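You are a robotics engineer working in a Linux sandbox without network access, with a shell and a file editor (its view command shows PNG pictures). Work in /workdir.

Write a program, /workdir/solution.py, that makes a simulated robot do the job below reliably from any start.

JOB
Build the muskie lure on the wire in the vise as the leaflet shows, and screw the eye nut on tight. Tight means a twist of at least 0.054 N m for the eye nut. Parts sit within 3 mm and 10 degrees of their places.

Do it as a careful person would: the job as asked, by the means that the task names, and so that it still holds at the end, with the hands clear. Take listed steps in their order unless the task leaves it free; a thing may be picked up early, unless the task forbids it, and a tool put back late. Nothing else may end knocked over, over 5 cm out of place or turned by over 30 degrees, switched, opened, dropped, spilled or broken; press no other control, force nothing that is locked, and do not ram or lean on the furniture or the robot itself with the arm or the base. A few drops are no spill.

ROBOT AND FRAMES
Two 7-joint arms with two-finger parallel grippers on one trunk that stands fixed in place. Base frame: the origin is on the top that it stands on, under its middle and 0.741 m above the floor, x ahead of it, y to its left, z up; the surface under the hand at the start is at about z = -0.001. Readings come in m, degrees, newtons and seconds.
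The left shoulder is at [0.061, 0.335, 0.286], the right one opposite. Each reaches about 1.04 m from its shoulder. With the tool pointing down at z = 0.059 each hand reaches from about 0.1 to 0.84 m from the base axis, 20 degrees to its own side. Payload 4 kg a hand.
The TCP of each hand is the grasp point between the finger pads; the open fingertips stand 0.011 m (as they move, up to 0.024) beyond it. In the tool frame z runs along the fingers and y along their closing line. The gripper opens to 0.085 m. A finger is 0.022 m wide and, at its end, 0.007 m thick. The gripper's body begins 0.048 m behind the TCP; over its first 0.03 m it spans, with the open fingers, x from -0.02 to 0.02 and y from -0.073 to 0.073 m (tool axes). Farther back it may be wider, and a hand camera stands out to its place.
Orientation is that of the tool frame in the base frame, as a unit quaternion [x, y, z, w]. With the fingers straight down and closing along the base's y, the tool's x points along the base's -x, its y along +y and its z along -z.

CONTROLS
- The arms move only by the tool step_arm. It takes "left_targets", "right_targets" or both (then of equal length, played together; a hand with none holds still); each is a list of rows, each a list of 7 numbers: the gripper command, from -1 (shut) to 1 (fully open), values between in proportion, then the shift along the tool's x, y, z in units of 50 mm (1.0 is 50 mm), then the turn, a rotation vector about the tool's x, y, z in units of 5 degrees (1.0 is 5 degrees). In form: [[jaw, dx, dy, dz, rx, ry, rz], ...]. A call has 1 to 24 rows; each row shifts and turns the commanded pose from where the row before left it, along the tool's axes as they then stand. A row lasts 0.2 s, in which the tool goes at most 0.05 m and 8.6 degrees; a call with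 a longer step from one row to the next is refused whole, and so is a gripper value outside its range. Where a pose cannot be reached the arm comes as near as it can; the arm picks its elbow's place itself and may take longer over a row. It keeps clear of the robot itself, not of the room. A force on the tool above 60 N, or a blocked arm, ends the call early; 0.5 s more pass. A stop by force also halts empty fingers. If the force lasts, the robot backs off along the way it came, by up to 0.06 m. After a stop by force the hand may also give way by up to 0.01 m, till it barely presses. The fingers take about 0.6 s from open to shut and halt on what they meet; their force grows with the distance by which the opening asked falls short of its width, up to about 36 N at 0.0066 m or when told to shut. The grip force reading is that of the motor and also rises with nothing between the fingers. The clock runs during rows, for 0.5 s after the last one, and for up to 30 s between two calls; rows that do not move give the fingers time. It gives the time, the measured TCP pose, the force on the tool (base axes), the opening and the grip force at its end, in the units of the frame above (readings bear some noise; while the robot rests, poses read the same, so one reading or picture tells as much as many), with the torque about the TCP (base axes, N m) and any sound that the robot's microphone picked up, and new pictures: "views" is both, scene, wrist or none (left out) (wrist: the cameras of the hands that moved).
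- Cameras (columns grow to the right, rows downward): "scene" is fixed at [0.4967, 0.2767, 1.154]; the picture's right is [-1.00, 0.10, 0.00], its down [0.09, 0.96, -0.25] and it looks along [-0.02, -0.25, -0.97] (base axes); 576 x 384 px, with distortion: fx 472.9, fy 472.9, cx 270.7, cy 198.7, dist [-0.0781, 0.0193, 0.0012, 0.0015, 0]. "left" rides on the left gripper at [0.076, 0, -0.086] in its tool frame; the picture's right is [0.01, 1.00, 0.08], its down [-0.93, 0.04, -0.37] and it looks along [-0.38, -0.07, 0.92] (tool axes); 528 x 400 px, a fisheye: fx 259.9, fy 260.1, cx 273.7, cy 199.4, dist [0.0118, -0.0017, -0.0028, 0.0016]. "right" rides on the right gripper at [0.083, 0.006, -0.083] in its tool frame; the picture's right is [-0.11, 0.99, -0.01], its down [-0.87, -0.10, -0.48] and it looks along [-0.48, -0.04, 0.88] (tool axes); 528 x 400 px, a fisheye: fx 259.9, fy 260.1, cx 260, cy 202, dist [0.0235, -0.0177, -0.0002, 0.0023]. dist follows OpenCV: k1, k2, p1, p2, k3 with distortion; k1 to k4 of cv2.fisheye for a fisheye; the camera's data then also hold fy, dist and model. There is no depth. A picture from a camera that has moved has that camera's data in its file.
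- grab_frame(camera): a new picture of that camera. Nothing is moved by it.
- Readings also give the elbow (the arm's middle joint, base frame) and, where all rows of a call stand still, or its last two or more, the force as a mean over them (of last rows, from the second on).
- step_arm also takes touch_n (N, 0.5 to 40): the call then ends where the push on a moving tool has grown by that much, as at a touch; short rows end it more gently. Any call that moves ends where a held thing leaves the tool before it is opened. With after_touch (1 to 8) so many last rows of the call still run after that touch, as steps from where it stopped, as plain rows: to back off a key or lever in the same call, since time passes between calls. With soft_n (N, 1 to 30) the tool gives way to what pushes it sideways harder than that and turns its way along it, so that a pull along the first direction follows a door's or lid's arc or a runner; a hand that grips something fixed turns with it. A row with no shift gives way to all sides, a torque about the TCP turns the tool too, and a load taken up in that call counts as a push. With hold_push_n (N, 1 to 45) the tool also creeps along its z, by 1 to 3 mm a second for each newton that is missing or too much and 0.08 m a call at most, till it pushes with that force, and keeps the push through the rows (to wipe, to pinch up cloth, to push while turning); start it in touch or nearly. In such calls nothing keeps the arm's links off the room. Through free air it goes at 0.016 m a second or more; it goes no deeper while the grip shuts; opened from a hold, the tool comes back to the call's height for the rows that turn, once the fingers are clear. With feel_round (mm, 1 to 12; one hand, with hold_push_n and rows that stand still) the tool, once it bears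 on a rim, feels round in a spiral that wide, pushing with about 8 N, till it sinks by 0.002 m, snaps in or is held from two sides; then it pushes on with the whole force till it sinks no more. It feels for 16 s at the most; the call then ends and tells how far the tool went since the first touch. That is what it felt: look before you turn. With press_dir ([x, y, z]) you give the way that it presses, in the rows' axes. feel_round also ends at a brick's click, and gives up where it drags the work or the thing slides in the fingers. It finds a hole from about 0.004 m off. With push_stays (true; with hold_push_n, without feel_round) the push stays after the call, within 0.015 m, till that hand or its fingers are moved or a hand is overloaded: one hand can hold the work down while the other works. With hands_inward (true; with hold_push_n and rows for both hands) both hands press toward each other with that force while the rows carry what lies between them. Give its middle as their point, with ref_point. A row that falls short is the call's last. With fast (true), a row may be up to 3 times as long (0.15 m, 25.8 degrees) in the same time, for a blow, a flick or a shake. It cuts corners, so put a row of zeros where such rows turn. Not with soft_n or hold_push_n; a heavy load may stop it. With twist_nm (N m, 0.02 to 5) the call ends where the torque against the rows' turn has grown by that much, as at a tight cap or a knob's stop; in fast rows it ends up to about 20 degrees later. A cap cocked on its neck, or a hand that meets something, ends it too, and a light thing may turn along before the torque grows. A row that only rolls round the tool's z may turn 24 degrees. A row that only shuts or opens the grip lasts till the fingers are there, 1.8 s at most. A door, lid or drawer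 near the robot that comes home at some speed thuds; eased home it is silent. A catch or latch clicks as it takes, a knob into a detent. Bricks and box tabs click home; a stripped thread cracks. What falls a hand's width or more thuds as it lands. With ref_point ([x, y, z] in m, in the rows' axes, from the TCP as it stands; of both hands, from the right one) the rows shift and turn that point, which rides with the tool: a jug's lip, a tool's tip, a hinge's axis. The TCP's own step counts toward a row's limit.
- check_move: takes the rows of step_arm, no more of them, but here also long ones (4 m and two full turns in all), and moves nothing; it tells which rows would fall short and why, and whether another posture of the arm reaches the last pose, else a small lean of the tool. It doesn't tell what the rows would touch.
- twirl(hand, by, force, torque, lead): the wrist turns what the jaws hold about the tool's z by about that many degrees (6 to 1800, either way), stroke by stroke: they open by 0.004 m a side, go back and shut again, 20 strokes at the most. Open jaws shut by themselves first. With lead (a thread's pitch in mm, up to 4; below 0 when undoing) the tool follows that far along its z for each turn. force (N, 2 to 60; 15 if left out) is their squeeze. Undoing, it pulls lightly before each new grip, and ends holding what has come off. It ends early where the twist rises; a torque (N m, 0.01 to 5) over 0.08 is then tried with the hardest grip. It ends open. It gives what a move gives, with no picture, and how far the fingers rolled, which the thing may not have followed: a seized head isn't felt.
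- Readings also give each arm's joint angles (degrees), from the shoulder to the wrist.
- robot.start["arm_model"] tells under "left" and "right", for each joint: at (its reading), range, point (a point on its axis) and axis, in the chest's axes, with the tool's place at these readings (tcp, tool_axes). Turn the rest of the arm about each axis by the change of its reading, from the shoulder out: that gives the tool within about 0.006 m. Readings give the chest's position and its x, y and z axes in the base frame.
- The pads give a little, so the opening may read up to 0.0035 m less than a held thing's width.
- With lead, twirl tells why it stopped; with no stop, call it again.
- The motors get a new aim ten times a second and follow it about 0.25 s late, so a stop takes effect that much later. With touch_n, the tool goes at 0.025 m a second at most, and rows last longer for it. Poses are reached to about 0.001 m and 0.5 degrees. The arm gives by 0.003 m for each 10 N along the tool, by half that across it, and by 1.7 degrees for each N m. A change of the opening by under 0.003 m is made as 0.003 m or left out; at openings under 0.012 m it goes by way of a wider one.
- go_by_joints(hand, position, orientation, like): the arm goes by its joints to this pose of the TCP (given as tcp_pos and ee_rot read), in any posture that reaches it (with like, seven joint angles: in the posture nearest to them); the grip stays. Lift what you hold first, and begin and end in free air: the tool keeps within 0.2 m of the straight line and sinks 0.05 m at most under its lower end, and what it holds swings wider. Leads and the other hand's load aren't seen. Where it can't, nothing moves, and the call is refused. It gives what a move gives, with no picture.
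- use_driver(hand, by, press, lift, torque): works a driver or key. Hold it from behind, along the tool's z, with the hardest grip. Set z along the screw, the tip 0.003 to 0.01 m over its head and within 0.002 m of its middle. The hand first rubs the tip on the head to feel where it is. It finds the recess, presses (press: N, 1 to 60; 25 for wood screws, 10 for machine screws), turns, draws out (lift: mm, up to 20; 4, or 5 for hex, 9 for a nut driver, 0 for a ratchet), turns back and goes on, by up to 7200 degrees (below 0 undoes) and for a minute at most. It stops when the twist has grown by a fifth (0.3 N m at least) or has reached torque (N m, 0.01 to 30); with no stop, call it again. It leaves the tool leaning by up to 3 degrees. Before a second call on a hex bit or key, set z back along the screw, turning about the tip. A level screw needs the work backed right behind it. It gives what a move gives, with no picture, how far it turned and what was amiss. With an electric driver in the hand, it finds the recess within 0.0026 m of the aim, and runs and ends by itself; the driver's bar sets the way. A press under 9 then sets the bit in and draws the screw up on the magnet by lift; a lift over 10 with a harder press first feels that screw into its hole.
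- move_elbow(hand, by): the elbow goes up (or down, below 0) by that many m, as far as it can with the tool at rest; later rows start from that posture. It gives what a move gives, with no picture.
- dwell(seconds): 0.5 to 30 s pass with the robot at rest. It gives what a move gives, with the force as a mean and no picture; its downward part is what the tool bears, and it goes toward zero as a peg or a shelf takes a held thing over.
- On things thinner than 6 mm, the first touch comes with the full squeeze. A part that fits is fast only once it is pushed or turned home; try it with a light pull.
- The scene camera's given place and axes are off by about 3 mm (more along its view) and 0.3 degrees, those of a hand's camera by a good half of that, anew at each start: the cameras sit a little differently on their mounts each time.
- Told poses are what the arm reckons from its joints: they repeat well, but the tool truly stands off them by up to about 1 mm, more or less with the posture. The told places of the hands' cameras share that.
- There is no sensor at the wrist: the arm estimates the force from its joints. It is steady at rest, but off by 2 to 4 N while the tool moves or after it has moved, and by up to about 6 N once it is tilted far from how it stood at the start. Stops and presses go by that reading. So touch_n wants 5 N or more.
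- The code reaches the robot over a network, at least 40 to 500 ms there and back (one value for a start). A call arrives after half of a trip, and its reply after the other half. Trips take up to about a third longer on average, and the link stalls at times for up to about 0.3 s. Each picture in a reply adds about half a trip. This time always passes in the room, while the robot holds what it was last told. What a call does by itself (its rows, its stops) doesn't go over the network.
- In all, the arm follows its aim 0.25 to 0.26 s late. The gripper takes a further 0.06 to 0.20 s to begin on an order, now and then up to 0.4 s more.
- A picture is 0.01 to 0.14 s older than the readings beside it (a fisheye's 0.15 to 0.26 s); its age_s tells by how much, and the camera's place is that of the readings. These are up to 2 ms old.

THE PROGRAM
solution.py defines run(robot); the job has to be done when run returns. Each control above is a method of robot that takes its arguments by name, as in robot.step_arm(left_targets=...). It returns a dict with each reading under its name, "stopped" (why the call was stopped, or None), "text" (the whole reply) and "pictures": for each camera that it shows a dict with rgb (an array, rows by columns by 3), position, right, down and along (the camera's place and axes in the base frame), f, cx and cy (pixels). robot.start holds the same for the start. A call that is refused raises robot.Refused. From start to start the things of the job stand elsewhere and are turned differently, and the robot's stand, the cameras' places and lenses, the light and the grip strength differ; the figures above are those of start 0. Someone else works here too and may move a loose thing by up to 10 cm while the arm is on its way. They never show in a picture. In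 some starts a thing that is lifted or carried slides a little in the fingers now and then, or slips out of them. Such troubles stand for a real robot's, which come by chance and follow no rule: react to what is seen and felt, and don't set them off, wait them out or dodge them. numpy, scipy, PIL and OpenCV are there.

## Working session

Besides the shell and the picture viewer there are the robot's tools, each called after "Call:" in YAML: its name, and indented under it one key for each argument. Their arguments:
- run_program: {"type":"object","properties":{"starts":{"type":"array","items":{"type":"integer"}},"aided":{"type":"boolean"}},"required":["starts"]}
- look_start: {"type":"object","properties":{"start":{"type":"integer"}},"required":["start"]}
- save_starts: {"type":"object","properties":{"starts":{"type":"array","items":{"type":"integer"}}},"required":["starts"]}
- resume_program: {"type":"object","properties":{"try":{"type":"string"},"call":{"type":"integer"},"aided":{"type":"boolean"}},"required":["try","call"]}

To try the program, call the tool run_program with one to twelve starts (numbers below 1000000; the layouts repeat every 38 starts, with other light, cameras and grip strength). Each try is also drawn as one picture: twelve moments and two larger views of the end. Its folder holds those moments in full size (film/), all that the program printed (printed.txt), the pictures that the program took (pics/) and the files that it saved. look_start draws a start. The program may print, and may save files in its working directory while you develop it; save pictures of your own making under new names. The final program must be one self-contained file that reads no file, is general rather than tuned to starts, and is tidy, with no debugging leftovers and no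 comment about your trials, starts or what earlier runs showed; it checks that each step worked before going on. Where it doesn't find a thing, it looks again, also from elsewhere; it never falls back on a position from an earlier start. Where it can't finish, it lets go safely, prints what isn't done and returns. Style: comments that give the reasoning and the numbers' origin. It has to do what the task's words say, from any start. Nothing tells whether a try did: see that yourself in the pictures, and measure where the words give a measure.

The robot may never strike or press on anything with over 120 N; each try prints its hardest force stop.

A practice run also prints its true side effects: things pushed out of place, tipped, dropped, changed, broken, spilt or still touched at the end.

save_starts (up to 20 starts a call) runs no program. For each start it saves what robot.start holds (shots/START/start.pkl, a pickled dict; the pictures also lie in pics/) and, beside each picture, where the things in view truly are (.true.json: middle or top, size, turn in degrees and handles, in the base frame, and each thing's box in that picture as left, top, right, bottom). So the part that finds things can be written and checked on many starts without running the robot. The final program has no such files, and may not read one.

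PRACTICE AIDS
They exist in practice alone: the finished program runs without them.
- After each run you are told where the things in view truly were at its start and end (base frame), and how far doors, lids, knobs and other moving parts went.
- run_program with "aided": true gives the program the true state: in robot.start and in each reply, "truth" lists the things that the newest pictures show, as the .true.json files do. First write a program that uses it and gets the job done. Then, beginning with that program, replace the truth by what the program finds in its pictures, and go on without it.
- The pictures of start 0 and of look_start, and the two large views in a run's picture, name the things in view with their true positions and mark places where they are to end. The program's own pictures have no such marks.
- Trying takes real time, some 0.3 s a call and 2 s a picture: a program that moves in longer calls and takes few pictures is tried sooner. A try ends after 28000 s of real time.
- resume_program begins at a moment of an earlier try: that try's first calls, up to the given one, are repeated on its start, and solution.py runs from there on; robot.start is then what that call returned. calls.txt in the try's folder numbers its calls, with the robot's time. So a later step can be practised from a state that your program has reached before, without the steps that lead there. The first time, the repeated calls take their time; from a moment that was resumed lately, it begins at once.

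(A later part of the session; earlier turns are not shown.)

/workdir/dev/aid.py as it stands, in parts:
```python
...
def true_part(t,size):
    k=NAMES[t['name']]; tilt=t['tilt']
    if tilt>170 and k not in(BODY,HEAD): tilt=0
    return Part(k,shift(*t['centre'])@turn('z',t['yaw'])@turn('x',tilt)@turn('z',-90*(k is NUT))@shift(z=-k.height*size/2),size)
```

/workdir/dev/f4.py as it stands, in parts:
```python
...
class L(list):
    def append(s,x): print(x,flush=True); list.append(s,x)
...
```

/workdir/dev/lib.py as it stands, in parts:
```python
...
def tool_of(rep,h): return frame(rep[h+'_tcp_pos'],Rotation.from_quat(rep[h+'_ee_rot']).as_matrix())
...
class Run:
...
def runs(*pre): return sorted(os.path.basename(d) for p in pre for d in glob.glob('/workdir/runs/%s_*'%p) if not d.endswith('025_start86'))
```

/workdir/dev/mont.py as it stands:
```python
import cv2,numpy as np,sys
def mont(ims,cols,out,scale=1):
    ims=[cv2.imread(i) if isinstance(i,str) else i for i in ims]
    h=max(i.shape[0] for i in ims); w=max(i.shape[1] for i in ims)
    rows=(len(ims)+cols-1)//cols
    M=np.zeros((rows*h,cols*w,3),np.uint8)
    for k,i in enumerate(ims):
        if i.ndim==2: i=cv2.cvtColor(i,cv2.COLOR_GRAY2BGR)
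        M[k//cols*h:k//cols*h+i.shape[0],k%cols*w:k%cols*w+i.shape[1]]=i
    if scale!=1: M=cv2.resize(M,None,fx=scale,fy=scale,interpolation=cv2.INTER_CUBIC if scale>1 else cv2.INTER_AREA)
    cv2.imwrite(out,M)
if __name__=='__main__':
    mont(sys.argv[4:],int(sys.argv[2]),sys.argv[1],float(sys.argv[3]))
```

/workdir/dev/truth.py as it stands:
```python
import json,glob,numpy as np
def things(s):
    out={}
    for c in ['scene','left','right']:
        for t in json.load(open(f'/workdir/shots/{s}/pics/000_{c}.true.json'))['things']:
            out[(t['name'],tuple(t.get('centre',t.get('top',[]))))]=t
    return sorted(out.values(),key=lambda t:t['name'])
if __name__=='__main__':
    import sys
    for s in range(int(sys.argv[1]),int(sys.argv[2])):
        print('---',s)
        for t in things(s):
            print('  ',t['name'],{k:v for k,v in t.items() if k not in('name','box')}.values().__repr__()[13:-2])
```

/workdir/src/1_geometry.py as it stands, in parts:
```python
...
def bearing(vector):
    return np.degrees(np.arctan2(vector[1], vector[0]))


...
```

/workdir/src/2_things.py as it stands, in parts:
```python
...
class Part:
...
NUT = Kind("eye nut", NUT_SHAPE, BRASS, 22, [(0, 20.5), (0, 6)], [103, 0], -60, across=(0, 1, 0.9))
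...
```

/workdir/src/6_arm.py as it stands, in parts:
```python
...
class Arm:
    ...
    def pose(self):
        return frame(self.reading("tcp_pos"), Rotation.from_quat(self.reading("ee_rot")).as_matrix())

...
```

```bash
cd /workdir && cat src/8_job.py
```

```text
# ---------------------------------------------------------------- doing the job
DOUBT = 0.004    # heights from the cameras and the arm's own error add up to this at the worst
ASKEW = 5        # degrees, half of what a propeller is allowed
EYE_SPAN = 0.035   # the jaws pass the nut's 22 mm eye however it is turned
TWIST = 0.1      # N m; well over the 0.054 asked, and enough for twirl to use its hardest grip
PITCH = 0.5      # mm a turn, of the M3 thread on the wire
ATTEMPTS = 8
# Where to try for the tip, in mm away from the camera and across: pictures leave most doubt in
# depth, and the steps are as far as a countersink reaches.
PROBES = [(0, 0), (0, 0), (2.2, 0), (-2.2, 0), (0, 2.2), (0, -2.2), (4.4, 0), (-4.4, 0)]


class Job(Planner):
    def __init__(self, robot):
        super().__init__(robot)
        self.vacant = []   # parts that a close look did not find where they were thought to lie

    # ---- taking and laying down

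    def relocate(self, views, part):
        """Take a part's pose anew from close views. The newest has to show it: it may have been moved."""
        spread = (2, 2, 1.5, *[5 * part.is_propped] * 2, 6, 1)
        seen = fitted(views, part, spread, (6, 4, 3, 2))
        score = likeness(views[-1:], seen)[0]
        # One view from above hardly tells how a round part stands, so that is doubted only if it fits badly.
        if len(views) == 1 and (part.kind.is_flat or score < 0.6):
            score, seen = likeliest([(score + 0.03, seen), match(views, self.bench, part.kind, part.middle)])
        if score < FITS:
            self.vacant = [part]
            raise Trouble(f"the {part.kind.name} is not where it was seen")
        part.pose = seen.pose

    def approach(self, part, grip):
        """Look at a part from above and from near by; tells whether the grip still suits it."""
        arm, views = grip.arm, []
        self.misses.append(grasp_of(part, grip))   # till the part is lifted
        arm.grip(span_of(part, grasp_of(part, grip), grip.bite))
        self.go(arm, grip.joints)
        for stage in range(2):
            planned = grasp_of(part, grip)
            arm.move(self.way_in(planned)[stage])
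            views.append(arm.look())
            self.relocate(views, part)
            if norm(part.middle - self.bench.vise[:3, 3]) < 0.09:
                self.sight_wire([view.without(part) for view in views])
            if (not are_close(planned, grasp_of(part, grip), 0.012, 15)
                    or self.rated(part, grip, arm.obstacles(but=part)).joints is None):
                arm.move(self.way_in(planned)[0])
                return False
        return True

    def pick(self, part, grip):
        """Small parts give the pads only a few millimetres, so the pads feel for the surface,
        which also tells the part's true height, and a last look centres them."""
        arm, grasp = grip.arm, grasp_of(part, grip)
        arm.move(shift(z=DOUBT) @ grasp @ shift(z=-0.018), step=0.012)
        if arm.feel_to(shift(z=DOUBT) @ grasp):
            raise Trouble(f"the hand met something on its way down to the {part.kind.name}")
        room = arm.pad_corners[:, 2].min() - part.bottom
        landed = arm.ease_to(shift(z=-DOUBT - (room + 2 * MM) * (room < 0.013)) @ arm.pose)
        if landed and room < 0.013 and not self.bench.is_by_step(np.vstack([arm.pad_corners, part.points])):
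            part.pose = shift(z=np.clip(arm.pad_corners[:, 2].min() - part.bottom, -DOUBT, DOUBT)) @ part.pose
        part.pose = fitted([arm.look()], part, (1.2, 1.2, 0.3, 0, 0, 3, 0), (4, 3, 2)).pose
        # The tips advance as the jaws shut, which must not drive them into the surface.
        advance = (fingertip(arm.opening) - fingertip(part.width)) * arm.pose[2, 2] * landed
        grasp = grasp_of(part, grip)
        grasp[2, 3] = arm.pose[2, 3] + advance
        if not are_close(grasp, arm.pose, 0.8 * MM, 3):
            arm.move(shift(z=2 * MM) @ arm.pose, shift(z=2 * MM) @ grasp, grasp)
        arm.grip(0)
        arm.held = squeezed(part, arm.pose, grip.pinch)
        self.loose.remove(part)
        self.check_jaws(arm)
        arm.move(shift(z=0.01) @ arm.pose, step=0.004)
        arm.rise()
        self.check_jaws(arm)
        self.misses.pop()

    def set_down(self, arm):
        part, down, joints = self.plan_setting_down(arm)
        arm.travel(joints)
        arm.move(shift(z=DOUBT + 2 * MM) @ down, step=0.02)
        self.check_jaws(arm)
        arm.ease_to(shift(z=-2 * DOUBT) @ down)
        arm.let_go()
        self.loose.append(part)
        arm.move(*self.way_in(shift(z=MM) @ arm.pose)[::-1], step=0.015)

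    def move_aside(self, part):
        """Lay a part where there is room. If it is hemmed in by others, those go first."""
        for _ in range(ATTEMPTS):
            near = sorted((other for other in self.loose if norm(other.middle - part.middle) < 0.1),
                          key=lambda other: norm(other.middle - part.middle))
            moved_part, grip = next(((other, grip) for other in near if (grip := self.any_grip(other))), (None, None))
            if grip is None:
                break
            if self.approach(moved_part, grip):
                self.pick(moved_part, grip)
                self.set_down(grip.arm)
                if moved_part is part:
                    return
        raise Trouble(f"no arm can take the {part.kind.name}")

    def make_room(self):
        """Parts that the growing lure would shut in are moved while they can be."""
        for part in list(self.loose):
            if part in self.loose and self.is_shut_in_later(part):
                self.move_aside(part)

    def check_jaws(self, arm):
        if arm.opening < 2 * MM:
            raise Trouble(f"the jaws are shut without the {arm.held.kind.name}")

    # ---- threading

    def take_aim(self, arm, views):
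        """See how the part sits in the jaws by now, and give the tip's place in the same views."""
        self.check_jaws(arm)
        share, held = fit_in_hand(views, arm.held)
        if share < FITS or abs(arm.opening - held.width) > 3.5 * MM:
            raise Trouble(f"the {held.kind.name} does not sit squarely in the jaws")
        arm.held = held
        return self.sight_wire([view.without(held.moved_by(view.tool)) for view in views])

    def hover(self, arm):
        """Bring the held part over the wire; gives its way and the tip. If it has slid in the jaws
        meanwhile, the way is chosen anew."""
        for _ in range(3):
            planned = arm.held.pose
            way = min(self.ways(arm, arm.held), default=None,
                      key=lambda way: way.cost + 2 * way_cost(arm.joints, way.joints))
            if way is None:
                break
            arm.travel(way.joints)
            over, views = arm.pose, []
            for aside in (-SWAY, SWAY, 0) if arm.held.kind is NUT else (0,):
                arm.move(over @ shift(y=aside))
                views.append(arm.look())
            tip = self.take_aim(arm, views)
            if are_close(planned, arm.held.pose, 4 * MM, 5):
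                return way, tip
        raise Trouble(f"the {arm.held.kind.name} can't be brought onto the wire as it is held")

    def find_tip(self, arm, way, tip):
        """Lower the held part till the tip is inside it. If it lands on its rim, look again and
        try beside that. The nut lands either way, so a picture has to tell how far it has sunk."""
        for aside in MM * np.array(PROBES):
            aim = tip + apply(turn("z", bearing(arm.pose[:3, 1]) + 90), (*aside, 0))
            touch = holding_at(arm.held, aim, way.yaw)
            arm.move(shift(z=0.007) @ touch, step=0.01)
            arm.move(shift(z=0.003) @ touch)
            landed = arm.ease_to(shift(z=-0.007) @ touch)
            self.check_jaws(arm)
            if not landed and arm.held.kind is not NUT:
                return
            view = arm.look()
            tip = self.take_aim(arm, [view])
            # Measured square to the line of sight, so that an error in depth does not count.
            sight = unit(tip - view.eye)
            proud = ((arm.pose @ arm.held.pose)[:3, 3] - tip + NUT_MOUTH * MM * UP) @ unit(UP - sight[2] * sight)
            if landed and arm.held.kind is NUT and -NUT_MOUTH < proud / MM < 0.55 * NUT_MOUTH:
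                return
            arm.move(shift(z=0.012) @ arm.pose)
        raise Trouble(f"the {arm.held.kind.name} does not go onto the wire")

    def thread(self, arm):
        kind = arm.held.kind
        way, tip = self.hover(arm)
        self.find_tip(arm, way, tip)
        fall = (arm.pose @ arm.held.pose)[2, 3] - way.height
        if kind is not NUT and fall > 2 * MM:
            arm.feel_to(shift(z=-fall) @ arm.pose, step=0.008, newtons=12)
        arm.let_go()
        arm.move(arm.pose @ shift(z=-STAND_OFF), step=0.015)
        seated = self.note_if_seated([arm.look()], FITS)
        arm.rise()
        if not seated:
            raise Trouble(f"the {kind.name} does not show in its place on the wire")

    def put_on(self, number):
        """Thread one part. If no grip leads well onto the wire, it is first laid down where it
        can be taken better, and each time that happens a worse grip will do."""
        if len(self.stack) > number:
            return
        limit = AWKWARD
        for _ in range(ATTEMPTS):
            part = next((part for part in self.loose[::-1] if part.kind is LURE[number]), None)
            if part is None:
                raise Trouble(f"the {LURE[number].name} is not to be seen")
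            grip = None if part.is_propped else self.best_grip(part, {})
            if grip is None or grip.cost > limit:
                self.move_aside(part)
                limit *= 3
            elif self.approach(part, grip):
                self.pick(part, grip)
                return self.thread(grip.arm)
        raise Trouble(f"no grip on the {LURE[number].name} leads onto the wire")

    def askew(self, number):
        return (turn_between(self.bench.vise, self.stack[number].pose)[2] + 90) % 180 - 90

    def straighten(self, number):
        """A propeller spins freely, and a fall or a touch may turn it. Jaws that close to a blade's
        breadth turn it into line with themselves, by up to 30 degrees at a time. What one squeeze
        leaves over is made up for in the next."""
        aim = self.askew(number)
        for _ in range(ATTEMPTS):
            propeller, askew = self.stack[number], self.askew(number)
            if abs(askew) < ASKEW:
                return
            aim = np.clip(aim - askew, askew - 30, askew + 30)
            grip, blade = self.blade_grip(propeller, propeller.spun(aim - askew))
            if grip is None:
                return
            arm, expected = grip.arm, self.bench.tip
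            arm.grip(span_of(blade, blade.pose, grip.bite))
            self.go(arm, grip.joints)
            arm.move(self.way_in(grasp_of(blade, grip))[1])
            over, near, grasp = self.way_in(frame(self.sight_wire([arm.look()]) - expected) @ grasp_of(blade, grip))
            if not arm.feel_to(grasp):
                arm.grip(span_of(blade, blade.pose, grip.bite._replace(play=1)))
                arm.let_go()
            arm.move(near, step=0.015)
            self.stack[number] = fit_on_wire([arm.look()], propeller, self.stack)[1]
            arm.move(over)
            arm.rise()

    # ---- the nut

    def over_nut(self, arm):
        """Cost, joint angles and grasp for taking the eye by its flats from above, with the wrist
        wound as far back as it goes. The tips reach 6 mm past the eye's middle, short of the collar."""
        nut, plans = self.stack[-1], []
        for heading in (0, 180):
            grasp = frame(nut.pinch(), nut.pose[:3, :3]) @ pointing(heading, 0) @ shift(z=-0.018)
            cost, joints = arm.reach([shift(z=0.03) @ grasp, grasp], hand_boxes(EYE_SPAN), arm.obstacles(but=nut))
            plans.append((cost + (0 if joints is None else joints[6] * JOINT_SIGNS[arm.hand][6] / 40), joints, grasp))
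        return min(plans, key=lambda plan: plan[0])

    def stroke(self, arm):
        """Turn the nut by about half a turn; gives the degrees and whether it met its stop. twirl
        feels that well, but opens too little to go back round the eye, so the hand goes back over it."""
        nut, grasp = self.stack[-1], self.over_nut(arm)[2]
        arm.move(shift(z=0.004) @ grasp, step=0.01)
        arm.move(grasp)
        by = float(np.clip(130 - arm.joints[6] * JOINT_SIGNS[arm.hand][6], 60, 240))
        reply = self.call("twirl", hand=arm.hand, by=by, force=15, torque=TWIST, lead=PITCH)
        rolled, stopped = reply["fingers rolled"], reply["stopped"] or ""
        if "nothing" in stopped:   # the eye is only 4 mm thick, so the jaws' own reading has the last word
            arm.grip(0)
            if arm.opening < 2 * MM:
                self.stack.pop()
                raise Trouble("the eye nut has come off the wire")
        nut.pose = nut.spun(turn_between(arm.pose, grasp)[2]).pose
        nut.pose[2, 3] = max(nut.pose[2, 3] - PITCH * MM * rolled / 360, self.bench.tip[2] - 6 * MM)
        arm.grip(EYE_SPAN)
        arm.move(shift(z=0.03) @ arm.pose)
        return rolled, "torque asked for" in stopped

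    def tighten(self):
        """Screw the nut on. A stop counts once a fresh grip meets it again at once."""
        self.put_on(LURE.index(NUT))
        arm = min(self.arms.values(), key=lambda arm: self.over_nut(arm)[0] + 5 * arm.parked)
        arm.grip(EYE_SPAN)
        stopped = False
        for stroke in range(30):   # twice what the 6 turns of thread take
            _, joints, _ = self.over_nut(arm)
            if joints is None:
                raise Trouble("no arm reaches the eye nut from above")
            self.go(arm, joints)
            if stroke == 0:
                self.sight_wire([arm.look()])
            was_stopped, (rolled, stopped) = stopped, self.stroke(arm)
            if was_stopped and stopped and rolled < 45:
                return
        raise Trouble("the eye nut does not come tight")

    def inspect(self, number):
        """Look at a propeller of the finished lure, and turn it back if it has been brushed."""
        views = self.look_at_lure(number)
        self.sight_wire(views)
        score, propeller = fit_on_wire(views, self.stack[number], self.stack)
        if score < FITS:
            raise Trouble(f"the {propeller.kind.name} does not show in its place on the wire")
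        self.stack[number] = propeller
        self.straighten(number)
        if abs(self.askew(number)) > 2 * ASKEW:
            raise Trouble(f"the {propeller.kind.name} does not stand along the vise")

    # ---- when something goes wrong

    def free_hands(self):
        """Get each hand empty and clear of everything. A part that is on the wire stays there."""
        for arm in self.arms.values():
            if arm.held:
                arm.grip(0)
                from_tip = (arm.pose @ arm.held.pose)[:3, 3] - self.bench.tip
                if arm.opening < 2 * MM or (norm(from_tip[:2]) < 6 * MM and from_tip[2] < -5 * MM):
                    arm.grip(max(arm.opening, arm.held.width) + 0.008)
                    arm.held = None
            arm.rise()
            if arm.held:
                self.set_down(arm)

    def insist(self, step, *arguments):
        """Do a step. After any trouble, things may lie anywhere, so all are looked for anew."""
        for attempt in range(ATTEMPTS):
            try:
                if attempt:
                    self.free_hands()
                    vacant, self.vacant = self.vacant, []
                    if len(self.stack) < len(LURE):
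                        self.find_parts(vacant)
                return step(*arguments)
            except (Trouble, self.robot.Refused) as trouble:
                print(f"At {self.readings['time']:.0f} s: {trouble}.")
        raise Trouble(f"{ATTEMPTS} attempts at one step have failed")

    def build(self):
        self.survey()
        self.insist(self.make_room)
        for number, kind in enumerate(LURE):
            self.insist(self.put_on, number)
            if kind in PROPELLERS:
                self.insist(self.straighten, number)
        self.insist(self.tighten)
        for kind in PROPELLERS:
            self.insist(self.inspect, LURE.index(kind))

    def retire(self):
        """Leave the hands empty and clear. A part for which no place is found is lowered where
        it is, till it touches."""
        for attempt in range(4):
            try:
                for arm in self.arms.values():
                    if arm.held and attempt >= 2:
                        arm.feel_to(shift(z=self.bench.table - arm.pose[2, 3]) @ arm.pose)
                        arm.let_go()
                self.free_hands()
                for arm in self.arms.values():
                    arm.park()
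                return
            except (Trouble, self.robot.Refused) as trouble:
                print(f"While the hands withdraw: {trouble}.")


def run(robot):
    job = Job(robot)
    try:
        job.build()
        print("The lure is built and its eye nut is tight.")
    except (Trouble, robot.Refused) as trouble:
        left = ", ".join(kind.name for kind in LURE[len(job.stack):]) or "none"
        print(f"Not done: {trouble}. Parts not on the wire: {left}.")
    if job.bench:
        job.retire()
```

```bash
cd /workdir/dev && cat ed.py lib.py t4.py s1.py && cat aid.py rec.py
```

```text
def sub(f,a,b,n=1):
    f='/workdir/'+f; s=open(f).read(); assert s.count(a)>=1,(f,a); open(f,'w').write(s.replace(a,b) if n==0 else s.replace(a,b,n))
def between(f,a,b,new):
    f='/workdir/'+f; s=open(f).read(); i=s.index(a); j=s.index(b,i) if b else len(s); open(f,'w').write(s[:i]+new+s[j:])
G,T,V,B,P,A,PL,J=['src/%s.py'%x for x in('1_geometry','2_things','3_vision','4_bench','5_parts','6_arm','7_plan','8_job')]
import os; os.environ["OMP_NUM_THREADS"]=os.environ["OPENBLAS_NUM_THREADS"]="1"
import glob,pickle,json,sys,time,os
for f in sorted(glob.glob('/workdir/src/[0-9]_*.py')): exec(compile(open(f).read(),f,'exec'))
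from mont import mont
from truth import things
import cam as _cam
def tool_of(rep,h): return frame(rep[h+'_tcp_pos'],Rotation.from_quat(rep[h+'_ee_rot']).as_matrix())
def start(s): return pickle.load(open(f'/workdir/shots/{s}/start.pkl','rb'))
def views_of(rep,err=None):
    return [View(rep['pictures'][h],tool_of(rep,h),rep[h+'_opening'],np.eye(4) if err is None else err[h]) for h in SIDE if h in rep.get('pictures',{})]
class SceneView(View):
    def __init__(s,p):
        View.__init__(s,p,np.eye(4),0.08,np.eye(4)); s.c=_cam.Cam(p); s.clear=np.ones(s.rgb.shape[:2],np.float32)
    def project(s,P): return s.c.project(P)
def pic(v,g=0.7):
    im=v.rgb/max(np.percentile(v.rgb,97),1)*0.9
    return (255*np.clip(im,0,1)**g).astype(np.uint8)[...,::-1].copy()
def crop(v,centre,half,Z,marks=(),g=0.7):
    u=np.round(centre).astype(int); M=np.float32([[Z,0,(half-u[0]+.5)*Z-.5],[0,Z,(half-u[1]+.5)*Z-.5]])
    im=cv2.warpAffine(pic(v,g),M,(int(2*half*Z),)*2,flags=cv2.INTER_CUBIC)
    for px,col in marks:
        for q in px: cv2.circle(im,tuple(((M[:,:2]@q+M[:,2])*16).round().astype(int).tolist()),14,col,-1,cv2.LINE_AA,4)
    return im
def label(im,t): cv2.putText(im,str(t),(3,13),0,0.45,(0,0,0),3); cv2.putText(im,str(t),(3,13),0,0.45,(255,255,255),1); return im
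np.set_printoptions(suppress=True,linewidth=160,precision=4)
def oldviews(run,err=None):
    out=[]; last=None
    for t,r in pickle.load(open(glob.glob(f'/workdir/runs/{run}*/log.pkl')[0],'rb')):
        if 'left_tcp_pos' in r: last=r
        for h in SIDE:
            if h in r.get('pictures',{}):
                v=View(r['pictures'][h],tool_of(last,h),last[h+'_opening'],np.eye(4) if err is None else err[h]); v.hand=h; v.truth=r.get('truth'); out.append(v)
    return out
def yaw_of(T): return np.degrees(np.arctan2(T[1,0],T[0,0]))
def draw_bench(v,b):
    im=pic(v)
    for S,T in [(VISE_SHAPE,scaled(b.vise,b.size))]+[(BOARD_SHAPE,scaled(x,b.size)) for x in b.boards]+[(LEAFLET_SHAPE,b.leaflet)]:
        for q in v.outline(S,T)[1]: cv2.circle(im,tuple(q.round().astype(int).tolist()),1,(0,0,255),-1)
    for q in v.project(apply(b.wall,[(0,y,0) for y in np.linspace(-.7,.7,100)])):
        if abs(q).max()<1e4: cv2.circle(im,tuple(q.round().astype(int).tolist()),2,(0,255,0),-1)
    return im
exec(open('/workdir/dev/aid.py').read())
KIND={k.name:k for k in NAMES.values()}
class Run:
    def __init__(s,name):
        s.dir=glob.glob(f'/workdir/runs/{name}')[0]; s.calls=[]; s.notes=[]
        with open(s.dir+'/log.pkl','rb') as f:
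            while True:
                try: t,x=pickle.load(f)
                except EOFError: break
                if t=='call': x['n']=len(s.calls)+1; s.calls.append(x)
                elif t=='start': s.start=x
                elif t=='bench': s.info=x; s.bench=Bench.__new__(Bench); s.bench.__dict__=x['bench']; s.err=x['err']
                else: s.notes.append((len(s.calls),t,x))
    def view(s,c,h=None):
        r=c['reply'] if 'reply' in c else c; h=h or [k for k in r['pictures'] if k in SIDE][0]
        v=View(r['pictures'][h],tool_of(r,h),r[h+'_opening'],s.err[h]); v.hand=h; v.truth=r.get('truth'); v.call=c; return v
    def shots(s,who=''): return [c for c in s.calls if c['reply'].get('pictures') and who in c['who']]
    def survey(s): return [s.view(s.start,h) for h in SIDE]+[s.view(c) for c in s.shots('survey') if 'measure_wire' not in c['who']]
    def show(s,t0,t1):
        for c in s.calls:
            r=c['reply']
            if t0<=r['time']<=t1:
                h=c['args'].get('hand') or [k for k in SIDE if k+'_targets' in c['args']][0]
                print(c['n'],r['time'],c['who'].split('/')[-1],c['control'][:4],np.array(r[h+'_tcp_pos']),r[h+'_opening'],r[h+'_grip_force'],r[h+'_contact_force'],(r['stopped'] or '')[:60],'PIC' if r.get('pictures') else '')
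SURVEYS=sorted([os.path.basename(d) for d in glob.glob('/workdir/runs/02[1-4]_start*')],key=lambda n:int(n.split('start')[1])%38)
def true_table_size(T):
    T=[t for t in T if t['name'] in NAMES and t['tilt']<3]; z0=min(t['foot_top_z'][0] for t in T)
    H={'green bead':14,'brass bead':11,'small copper propeller':12,'large steel propeller':12,'spotted lure body':70,'lure head':30}; A=[];b=[]
    for t in T:
        f=t['foot_top_z'][0]-z0; f=0 if f<.005 else 10 if f<.012 else 14; h=H[t['name']]
        A+=[(1,f),(1,f+h),(1,f+h/2),(0,h)]; b+=[*t['foot_top_z'],t['centre'][2],t['size'][2]]
    z,s=np.linalg.lstsq(np.array(A,float),np.array(b),rcond=None)[0]; return z,s*1000
def pmap(f,xs):
    from multiprocessing import Pool
    cv2.setNumThreads(1)
    with Pool(2) as p: return p.map(f,xs,1)
def cal(n,with_views=True):
    d=pickle.load(open('/workdir/dev/cal/%d.pkl'%n,'rb')); b=Bench.__new__(Bench); b.__dict__=d['bench']; V=[]
    for h,p,T,o in d['views'] if with_views else []: v=View(p,T,o,d['err'][h]); v.hand=h; V.append(v)
    return b,V,[true_part(t,d['s']) for t in d['truth'] if t['name'] in NAMES],d
def Run2(n):
    R=Run(n); b,_,_,d=cal(int(n.split('start')[1]),False); R.err=d['err']; R.bench=b; R.size=d['s']; return R
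def survey_data(k):
    """bench, survey views, true parts for a cal layout number or a run name"""
    if isinstance(k,int): return cal(k)[:3]
    R=Run(k); b=R.bench; V=R.survey(); T={}
    for v in V:
        for t in v.truth or []:
            if t['name'] in NAMES: T[t['name'],round(t['centre'][0],2),round(t['centre'][1],2)]=t
    return b,V,[true_part(t,b.size) for t in T.values()]
def runs(*pre): return sorted(os.path.basename(d) for p in pre for d in glob.glob('/workdir/runs/%s_*'%p) if not d.endswith('025_start86'))
exec(open("/workdir/dev/lib.py").read())
# nut landings: true vs estimated heights
ims=[]
for name in runs(*sys.argv[1:]):
    R=Run(name); s=R.bench.size
    last=[t for c in R.shots() for t in c['reply'].get('truth') or [] if 'nut' in t['name']][-1]
    for c in R.shots('find_tip'):
        h=[k for k in c['held']][0]
        if c['held'][h][0]!='eye nut': continue
        n=R.calls[c['n']]; v=R.view(c); t=[t for t in v.truth if 'nut' in t['name']]; st=[t for t in v.truth if 'steel' in t['name']]
        held=Part(NUT,n['held'][h][1] if h in n['held'] else c['held'][h][1],s).moved_by(v.tool); stack=[Part(KIND[a],T,s) for a,T in n['stack']]; R.bench.vise=n['vise']
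        sh,off=fit_lure([v.without(held)],R.bench,stack)
        e=held.pose[:3,3]-(R.bench.tip+off-NUT_MOUTH*MM*UP); u=unit(held.pose[:3,3]-v.eye); y=unit(np.cross(UP,u)); E=np.array([u,y,np.cross(u,y)])@e*1e3
        print(name,c['reply']['time'],'tilt %.0f'%(180-lean_of(v.tool)),'over final %.1f'%((t[0]['foot_top_z'][0]-last['foot_top_z'][0])*1e3) if t else '','sunk %.1f'%((R.bench.tip[2]+off[2]-held.pose[2,3])*1e3),'along,side,up',E.round(1),'el %.0f'%np.degrees(np.arcsin(u[2])),'nut err %.1f'%((held.middle[2]-t[0]['centre'][2])*1e3) if t else '','steel err %.1f'%((stack[-1].middle[2]+off[2]-st[0]['centre'][2])*1e3) if st else '')
        if name[-3:] in ('140','180','144') and c['reply']['time']<1200 and not 725<c['reply']['time']*(name[-3:]=='180')<765: ims.append(label(crop(v,v.project(held.pose[:3,3]),70,3,[(v.outline(NUT.shape,held.model)[1][::2],(0,0,255))]+[(v.outline(p.kind.shape,frame(off)@p.model)[1][::2],(0,255,0)) for p in stack[-2:]]),c['reply']['time']))
mont(ims,3,'/tmp/a.png')
exec(open("/workdir/dev/lib.py").read())
R=Run(sys.argv[1]); t0,t1=map(float,sys.argv[2:4])
for c in R.calls:
    r=c['reply']
    if t0<=r['time']<=t1:
        h=c['args'].get('hand') or [k for k in SIDE if k+'_targets' in c['args']][0]
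        T=tool_of(r,h)
        tr=[(round(t['yaw'],1),round(t['tilt'],1),np.round(t['centre'],4).tolist()) for t in r.get('truth',[]) if sys.argv[4] in t['name']] if r.get('pictures') else ''
        print(c['n'],r['time'],c['who'].split('/')[-1],c['control'][:4],np.array(r[h+'_tcp_pos']),'y%.0f'%bearing(T[:3,1]),'t%.0f'%(180-lean_of(T)),r[h+'_opening'],r[h+'_grip_force'],r[h+'_contact_force'],(r['stopped'] or '')[:40],tr)
# ======================= development aids
import pickle, time, traceback
NAMES={'green bead':GREEN_BEAD,'brass bead':BRASS_BEAD,'small copper propeller':COPPER_PROPELLER,'large steel propeller':STEEL_PROPELLER,'spotted lure body':BODY,'lure head':HEAD,'eye nut':NUT}
def true_part(t,size):
    k=NAMES[t['name']]; tilt=t['tilt']
    if tilt>170 and k not in(BODY,HEAD): tilt=0
    return Part(k,shift(*t['centre'])@turn('z',t['yaw'])@turn('x',tilt)@turn('z',-90*(k is NUT))@shift(z=-k.height*size/2),size)
# ---- recorder
_LOG=open('log.pkl','wb')
def note(tag,x): pickle.dump((tag,x),_LOG); _LOG.flush()
_call=Scene.call
Job.wanted=None
_OWN=set(dir(Job))-{'call','build','insist'}
def call(s,control,**k):
    r=_call(s,control,**k)
    who='/'.join(dict.fromkeys(f.name for f in traceback.extract_stack() if f.name in _OWN))
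    note('call',dict(who=who,control=control,args=k,reply=r,held={h:(a.held.kind.name,a.held.pose) for h,a in s.arms.items() if a.held},wanted=s.wanted and (s.wanted.kind.name,s.wanted.pose.copy()),nstack=len(s.stack),loose=[(p.kind.name,p.pose) for p in s.loose],stack=[(p.kind.name,p.pose) for p in s.stack],jaw={h:a.jaw for h,a in s.arms.items()},vise=s.bench and s.bench.vise))
    odd={a:b for a,b in r.items() if 'out of reach' in a or a in('heard',) or (a=='stopped' and b)}
    if control=='twirl': s.rolled=getattr(s,'rolled',[])+[int(r['fingers rolled'])]+['S']*bool(r['stopped']); odd={} if 'torque asked' in str(odd) else odd
    if odd: print('  %.0f'%r['time'],who.split('/')[-1],str(odd)[:110])
    return r
Scene.call=call
def wrap(name,before=None,after=None):
    f=getattr(Job,name)
    def g(s,*a):
        if before: before(s,*a)
        r=f(s,*a)
        if after: after(s,r,*a)
        return r
    setattr(Job,name,g)
def _surveyed(s,r):
    note('bench',dict(bench=s.bench.__dict__,err={h:a.mount_error for h,a in s.arms.items()}))
    print('survey %.0f'%s.readings['time'],'size %.3f table %.4f'%(s.bench.size,s.bench.table),'vise',s.bench.vise[:2,3].round(4),'%.1f'%bearing(s.bench.vise[:3,0]),[k.name for k in s.missing()])
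wrap('survey',lambda s:note('start',s.robot.start),_surveyed)
wrap('approach',lambda s,p,g:setattr(s,'wanted',p),lambda s,r,p,g:r or print('  replan',p.kind.name))
wrap('pick',lambda s,p,g:print('%.0f'%s.readings['time'],p.kind.name[:5],g.arm.hand[0],g.tilt,'' if g.bite is FULL_BITE and not g.pinch else (g.pinch,*g.bite[:2]),'c%.0f'%g.cost))
wrap('set_down',None,lambda s,r,a:print('   laid, lean %.0f'%lean_of(s.loose[-1].pose)))
wrap('tighten',None,lambda s,r:print('%.0f'%s.readings['time'],'rolled',sum(x for x in s.rolled if x!='S'),s.rolled[-5:]))
def _aimed(s,tip,arm,views):
    k=(tip[2]-(arm.pose@arm.held.pose)[2,3])*1e3
    if k>-8: print('   sunk %.1f'%k)
wrap('take_aim',None,_aimed)
wrap('blade_grip',None,lambda s,r,p,g:print('   askew %.0f'%s.askew(s.stack.index(p)),r[0] and r[0].tilt))
```

```bash
cd /workdir/dev && cat fake.py && ls /workdir/runs | tail -30
```

```text
exec(open("/workdir/dev/lib.py").read())
ON=['table']+['vise%d'%i for i in range(6)]+['wire','b0','b1']+['peg']*8+['leaf','stand','wall']+['trunk']*7+['col']*4
class Fake:
    class Refused(Exception): pass
    def __init__(s,n):
        s.start=start(n); s.q={h:np.array(s.start[h+'_joint angles']) for h in SIDE}; s.w={h:0.085 for h in SIDE}; s.t=0; s.job=None; s.warn=[]
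    def rep(s,**k):
        r=dict(stopped=None,time=s.t,**k)
        for h in SIDE:
            T=forward(h,s.q[h])[0]; r.update({h+'_tcp_pos':T[:3,3],h+'_ee_rot':Rotation.from_matrix(T[:3,:3]).as_quat(),h+'_joint angles':s.q[h].copy(),h+'_opening':s.w[h]})
        return r
    def to(s,h,T):
        Q=postures(h,T,np.arange(-120,121,2.)); d=np.nan_to_num(norm(Q-s.q[h],axis=1),nan=1e9); k=d.argmin()
        if d[k]>60 or ((Q[k]<JOINT_LOW)|(Q[k]>JOINT_HIGH)).any(): s.warn.append(('short',h,[f.name for f in traceback.extract_stack() if '8_job' in f.filename][-1:],s.q[h].round()))
        if d[k]<1e8: s.q[h]=Q[k]
        B=lambda h:np.vstack([forward(h,s.q[h])[0]@np.vstack([finger_boxes(s.w[h]),HAND_BOXES]),link_boxes(h,s.q[h])])
        j=s.job; O=np.vstack([j.obstacles(but=j.stack[-1] if len(j.stack)==8 else j.wanted),B('left' if h=='right' else 'right')]); A=B(h)[:-2]
        g=link_gap(h,s.q[h],O[1:])
        if g<-.001: s.warn.append(('link',h,[f.name for f in traceback.extract_stack() if '8_job' in f.filename][-1:],round(g*1e3)))
        if gap(A,O)<-.0005:
            g,a,b=min((gap(A[a:a+1],O[b:b+1]),a,b) for a in range(len(A)) for b in range(len(O))) if len(s.warn)<1 else (0,0,0)
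            who=[f.name for f in traceback.extract_stack() if '8_job' in f.filename][-1:]
            if not getattr(s,'quiet',0): s.warn.append(('hit',h,who,round(g*1e3),a,ON[b] if b<len(ON) else b-len(O)))
    def step_arm(s,**k):
        for h in SIDE:
            T=forward(h,s.q[h])[0]
            for r in k.get(h+'_targets',[]):
                T=T@frame(np.array(r[1:4])*.05,Rotation.from_rotvec(np.array(r[4:])*5,degrees=True).as_matrix()); s.to(h,T); s.w[h]=max((r[0]+1)/2*.085,s.job.wanted.kind.width*MM if s.job.wanted else 0); s.t+=.2
        s.t+=.8; return s.rep()
    def go_by_joints(s,hand,like,**k):
        s.t+=abs(s.q[hand]-like).max()/18+.8; s.q[hand]=np.array(like); return s.rep()
    def twirl(s,hand,by,**k):
        for i in range(20): s.to(hand,forward(hand,s.q[hand])[0]@turn('z',by/20))
        s.t+=by/25; s.n=getattr(s,'n',0)+by; r=s.rep(); r['fingers rolled']=by if s.n<800 else 10; r['stopped']='rose to the torque asked for' if s.n>800 else None; return r
class NoView:
    tool=np.eye(4)
    def without(s,p): return s
Arm.view=lambda s,r:NoView()
fitted=lambda v,p,*a:p
def ease(s,goal):
    if s.held is None: goal=shift(z=max(s.scene.wanted.bottom-s.pad_corners[:,2].min()+s.pose[2,3]-goal[2,3],0))@goal; s.scene.robot.quiet=1
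    s.move(goal); return False
Arm.ease_to=ease
class FJob(Job):
    wanted=None
    def relocate(s,*a): pass
    def sight_wire(s,v): return s.bench.tip
    def take_aim(s,*a): return s.bench.tip
    def note_if_seated(s,*a): s.stack.append(s.place_of(len(s.stack))); return True
    def find_tip(s,arm,way,tip): arm.move(holding_at(arm.held,tip-.002*UP,way.yaw))
    def approach(s,p,g): s.wanted=p; return Job.approach(s,p,g)
    def pick(s,part,g):
        k=skew_of(part,grasp_of(part,g))
        s.out.append('%s:%s%d%s%s(%.0f)'%(part.kind.name[:3],g.arm.hand[0].upper(),g.tilt,'k%.0f'%k if k>3 else '','' if g.bite is FULL_BITE and not g.pinch else '[p%d %g %g]'%(g.pinch,*g.bite[:2]),g.cost)); Job.pick(s,part,g); s.robot.quiet=0
    def set_down(s,*a): s.out[-1]+='>'; s.robot.quiet=1; Job.set_down(s,*a); s.robot.quiet=0
    def hover(s,arm):
        way,tip=Job.hover(s,arm); f=way.height-s.place_of(len(s.stack)).pose[2,3]
        s.out[-1]+='f%.0f'%(f*1e3) if f>.04 else ''; return way,tip
    def can_straighten(s,n):
        p=s.stack[n]; s.stack[n]=p.spun(20); g=s.blade_grip(s.stack[n],p)[0]; s.stack[n]=p; s.out.append('S%s'%('%d'%g.tilt if g else '!!'))
    def survey(s):
        for h,a in s.arms.items():
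            v=views_of(s.robot.start)[h=='right']; a.camera=inv(v.tool)@v.told
        s.first_look({h:[] for h in SIDE},.16); s.bench,_,P,d=cal(s.n%38,False); s.bench.size=d['s']
        z=d['z']; s.bench.vise[2,3]=z
        for b in s.bench.boards: b[2,3]=z
        for a in s.arms.values(): a.choose_rest()
        s.loose=P
        for p in s.loose: p.pose[2,3]+=max(z-p.bottom,0)
def one(n):
    r=Fake(n); j=FJob(r); j.n=n; j.out=[]; t=time.time()
    try:
        r.job=j; j.survey()
        try: j.make_room()
        except Trouble as e: j.out.append('!!%s!!'%e)
        j.out.append('|')
        for i,k in enumerate(LURE):
            try: j.put_on(i)
            except Trouble as e:
                j.out.append('!!%s!!'%e); j.stack.append(j.place_of(i)); j.loose=[p for p in j.loose if p is not next((p for p in j.loose[::-1] if p.kind is k),None)]
                for a in j.arms.values(): a.held=None
            if k in PROPELLERS: j.can_straighten(i)
        j.tighten(); j.can_straighten(1); j.can_straighten(6); j.out.append('v%d'%(len(j.look_at_lure(1))+len(j.look_at_lure(6))))
    except Trouble as e:
        j.out.append('!!%s!!'%e); tb=e.__traceback__; names=[]
        while tb.tb_next: tb=tb.tb_next; names.append(tb.tb_frame.f_code.co_name)
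        L=tb.tb_frame.f_locals
        if 'clearances' in L: j.out.append(str((names,L['start'].round(),L['goal'].round(),L['clearances'](L['start']),L['clearances'](L['goal']))))
    return '%d %s T%.0f cpu%.0f %s'%(n,' '.join(j.out),r.t,time.time()-t,r.warn[:1] or '')
if __name__=='__main__':
    from multiprocessing import Pool
    cv2.setNumThreads(1)
    for x in Pool(2).imap(one,[int(a) for a in sys.argv[1:]] or range(38)): print(x,flush=True)
025_start83
025_start84
025_start85
025_start86
025_start88
025_start89
031_start100
031_start128
031_start129
031_start130
031_start131
031_start132
031_start133
031_start134
031_start135
031_start136
031_start137
031_start139
032_start109
032_start140
032_start141
032_start143
032_start144
032_start145
032_start146
032_start148
032_start149
032_start150
032_start151
032_start180
```

```bash
cd /workdir/dev && cat > u1.py <<'EOF'
exec(open("/workdir/dev/lib.py").read())
# nut picks: estimated vs true yaw in each look
for name in runs(*sys.argv[1:]):
    R=Run(name); s=R.bench.size; out=[]
    for c in R.calls:
        if not c['reply'].get('pictures') or not c['wanted'] or c['wanted'][0]!='eye nut' or c['who'].split('/')[-1] not in('approach','pick'): continue
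        t=[t for t in c['reply']['truth'] if 'nut' in t['name']]
        if not t: continue
        n=R.calls[c['n']]; P=Part(NUT,n['wanted'][1],s); Q=true_part(t[0],s)
        h=[k for k in c['reply']['pictures']][0]; T=tool_of(c['reply'],h)
        w=lambda a:(a+90)%180-90
        out.append('%s %.0f est%.1f tool%.1f'%(c['who'].split('/')[-1][:2],c['reply']['time'],w(bearing(P.pose[:3,1])-bearing(Q.pose[:3,1])),w(bearing(T[:3,1])-bearing(Q.pose[:3,1]))))
    print(name,' | '.join(out))
EOF
python3 u1.py 031 032
```

```text
031_start100 ap 783 est1.0 tool-1.0 | ap 786 est0.3 tool1.1 | pi 794 est1.2 tool0.0 | ap 853 est1.5 tool3.0 | ap 856 est-0.0 tool1.5 | pi 865 est0.0 tool0.3
031_start128 ap 752 est1.6 tool1.8 | ap 754 est-0.1 tool1.4 | pi 764 est0.1 tool-0.0 | ap 825 est-2.7 tool-2.7 | ap 828 est-1.2 tool-2.8 | pi 837 est-0.4 tool-1.3 | ap 1221 est1.8 tool3.6 | ap 1224 est0.3 tool1.8 | pi 1234 est-0.6 tool0.4 | ap 2478 est2.4 tool4.4 | ap 2480 est0.6 tool2.3 | pi 2489 est0.6 tool0.8 | ap 2539 est0.8 tool0.0 | ap 2542 est0.6 tool0.8 | pi 2553 est0.7 tool0.4
031_start129 ap 571 est0.3 tool-0.4 | ap 573 est-0.5 tool0.7 | pi 582 est1.8 tool-0.7 | ap 641 est1.8 tool1.1 | ap 644 est1.4 tool1.7 | pi 652 est0.4 tool1.3
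031_start130 ap 484 est0.3 tool-2.0 | ap 487 est0.8 tool0.3 | pi 496 est1.1 tool1.0
031_start131 ap 176 est-1.4 tool-17.1 | ap 179 est0.1 tool-16.5 | pi 188 est-0.0 tool-14.7 | ap 999 est-1.6 tool-1.2 | ap 1002 est-1.1 tool-1.3 | pi 1012 est0.5 tool-0.9
031_start132 ap 762 est0.5 tool-4.2 | ap 765 est0.3 tool0.3 | pi 775 est0.1 tool0.3 | ap 847 est0.3 tool0.8 | ap 850 est-0.3 tool0.3 | pi 861 est-0.6 tool-1.3
031_start133 ap 192 est-0.4 tool-46.9 | ap 341 est-3.5 tool-32.1 | ap 344 est-4.9 tool-33.3 | pi 354 est-6.0 tool-35.0 | ap 903 est-0.0 tool-3.7 | ap 906 est-0.1 tool-0.3 | pi 914 est0.8 tool-0.3
031_start134 ap 765 est-0.2 tool1.2 | ap 769 est0.7 tool-0.3 | pi 780 est0.2 tool0.6
031_start135 ap 1207 est-0.9 tool-1.3 | ap 1210 est0.5 tool-0.8 | pi 1220 est0.6 tool0.6
031_start136 ap 142 est-0.1 tool15.2 | ap 144 est0.8 tool14.8 | pi 153 est0.2 tool15.9 | ap 900 est1.8 tool1.0 | ap 903 est0.5 tool1.6 | pi 911 est0.1 tool0.3 | ap 994 est2.9 tool2.3 | ap 997 est1.6 tool2.9 | pi 1006 est0.9 tool1.7
031_start137 ap 125 est-4.9 tool10.4 | ap 128 est-2.4 tool10.2 | pi 140 est-2.8 tool13.0 | ap 729 est-1.2 tool-0.9 | ap 732 est0.3 tool-1.5 | pi 742 est-0.4 tool0.4
031_start139 ap 830 est2.8 tool4.6 | ap 834 est1.2 tool2.6 | pi 844 est1.4 tool1.2
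032_start109 ap 593 est-2.6 tool-2.0 | ap 596 est-1.1 tool-2.3 | pi 605 est-0.3 tool-0.8
032_start140 ap 1085 est-3.6 tool-5.2 | ap 1088 est0.3 tool-3.4 | pi 1101 est1.7 tool0.3 | ap 1273 est0.2 tool-1.3 | ap 1277 est0.0 tool0.2 | pi 1289 est0.8 tool-0.3 | ap 1363 est0.4 tool1.1 | ap 1367 est0.1 tool0.4 | pi 1379 est-1.3 tool-0.1
032_start141 ap 506 est-0.8 tool-1.8 | ap 508 est-0.3 tool-1.1 | pi 516 est0.0 tool-0.3
032_start143 ap 716 est-1.0 tool60.9 | ap 719 est-0.6 tool58.9 | pi 732 est0.5 tool59.1
032_start144 ap 110 est1.6 tool1.4 | ap 113 est1.9 tool1.5 | pi 121 est1.9 tool2.1 | ap 698 est1.7 tool0.0 | ap 700 est0.9 tool1.5 | pi 708 est0.9 tool0.9
032_start145 ap 989 est-1.8 tool13.1 | ap 992 est-1.2 tool13.0 | pi 1004 est-0.1 tool13.8
032_start146 ap 760 est-1.3 tool-0.2 | ap 763 est-1.7 tool-1.2 | pi 770 est-0.9 tool-1.7
032_start148 ap 2328 est-4.0 tool-5.0 | ap 2331 est-2.3 tool-4.2 | pi 2340 est-2.3 tool-2.4
032_start149 ap 143 est-1.0 tool14.2 | ap 146 est0.0 tool14.1 | pi 158 est0.1 tool15.1 | ap 826 est-3.7 tool-8.0 | ap 830 est-0.9 tool-3.8 | pi 840 est-1.2 tool-0.7
032_start150 ap 735 est-1.8 tool-1.4 | ap 738 est-2.1 tool-2.0 | pi 748 est-0.9 tool-2.1
032_start151 ap 591 est0.1 tool28.4 | ap 594 est1.5 tool30.1 | pi 604 est1.3 tool31.9 | ap 707 est-1.8 tool-1.9 | ap 777 est-4.8 tool-5.1 | ap 780 est-1.1 tool-5.0 | pi 789 est-1.5 tool-1.0
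032_start180 ap 559 est-0.6 tool-0.7 | ap 563 est0.3 tool-0.7 | pi 573 est1.2 tool0.0 | ap 656 est-7.0 tool-6.4 | ap 659 est-10.0 tool-6.7 | pi 670 est-9.6 tool-10.0 | ap 890 est1.6 tool2.3 | ap 893 est5.5 tool1.7 | pi 903 est5.3 tool5.4 | ap 993 est0.5 tool-1.0 | ap 996 est0.2 tool0.1 | pi 1006 est-0.1 tool0.7
```

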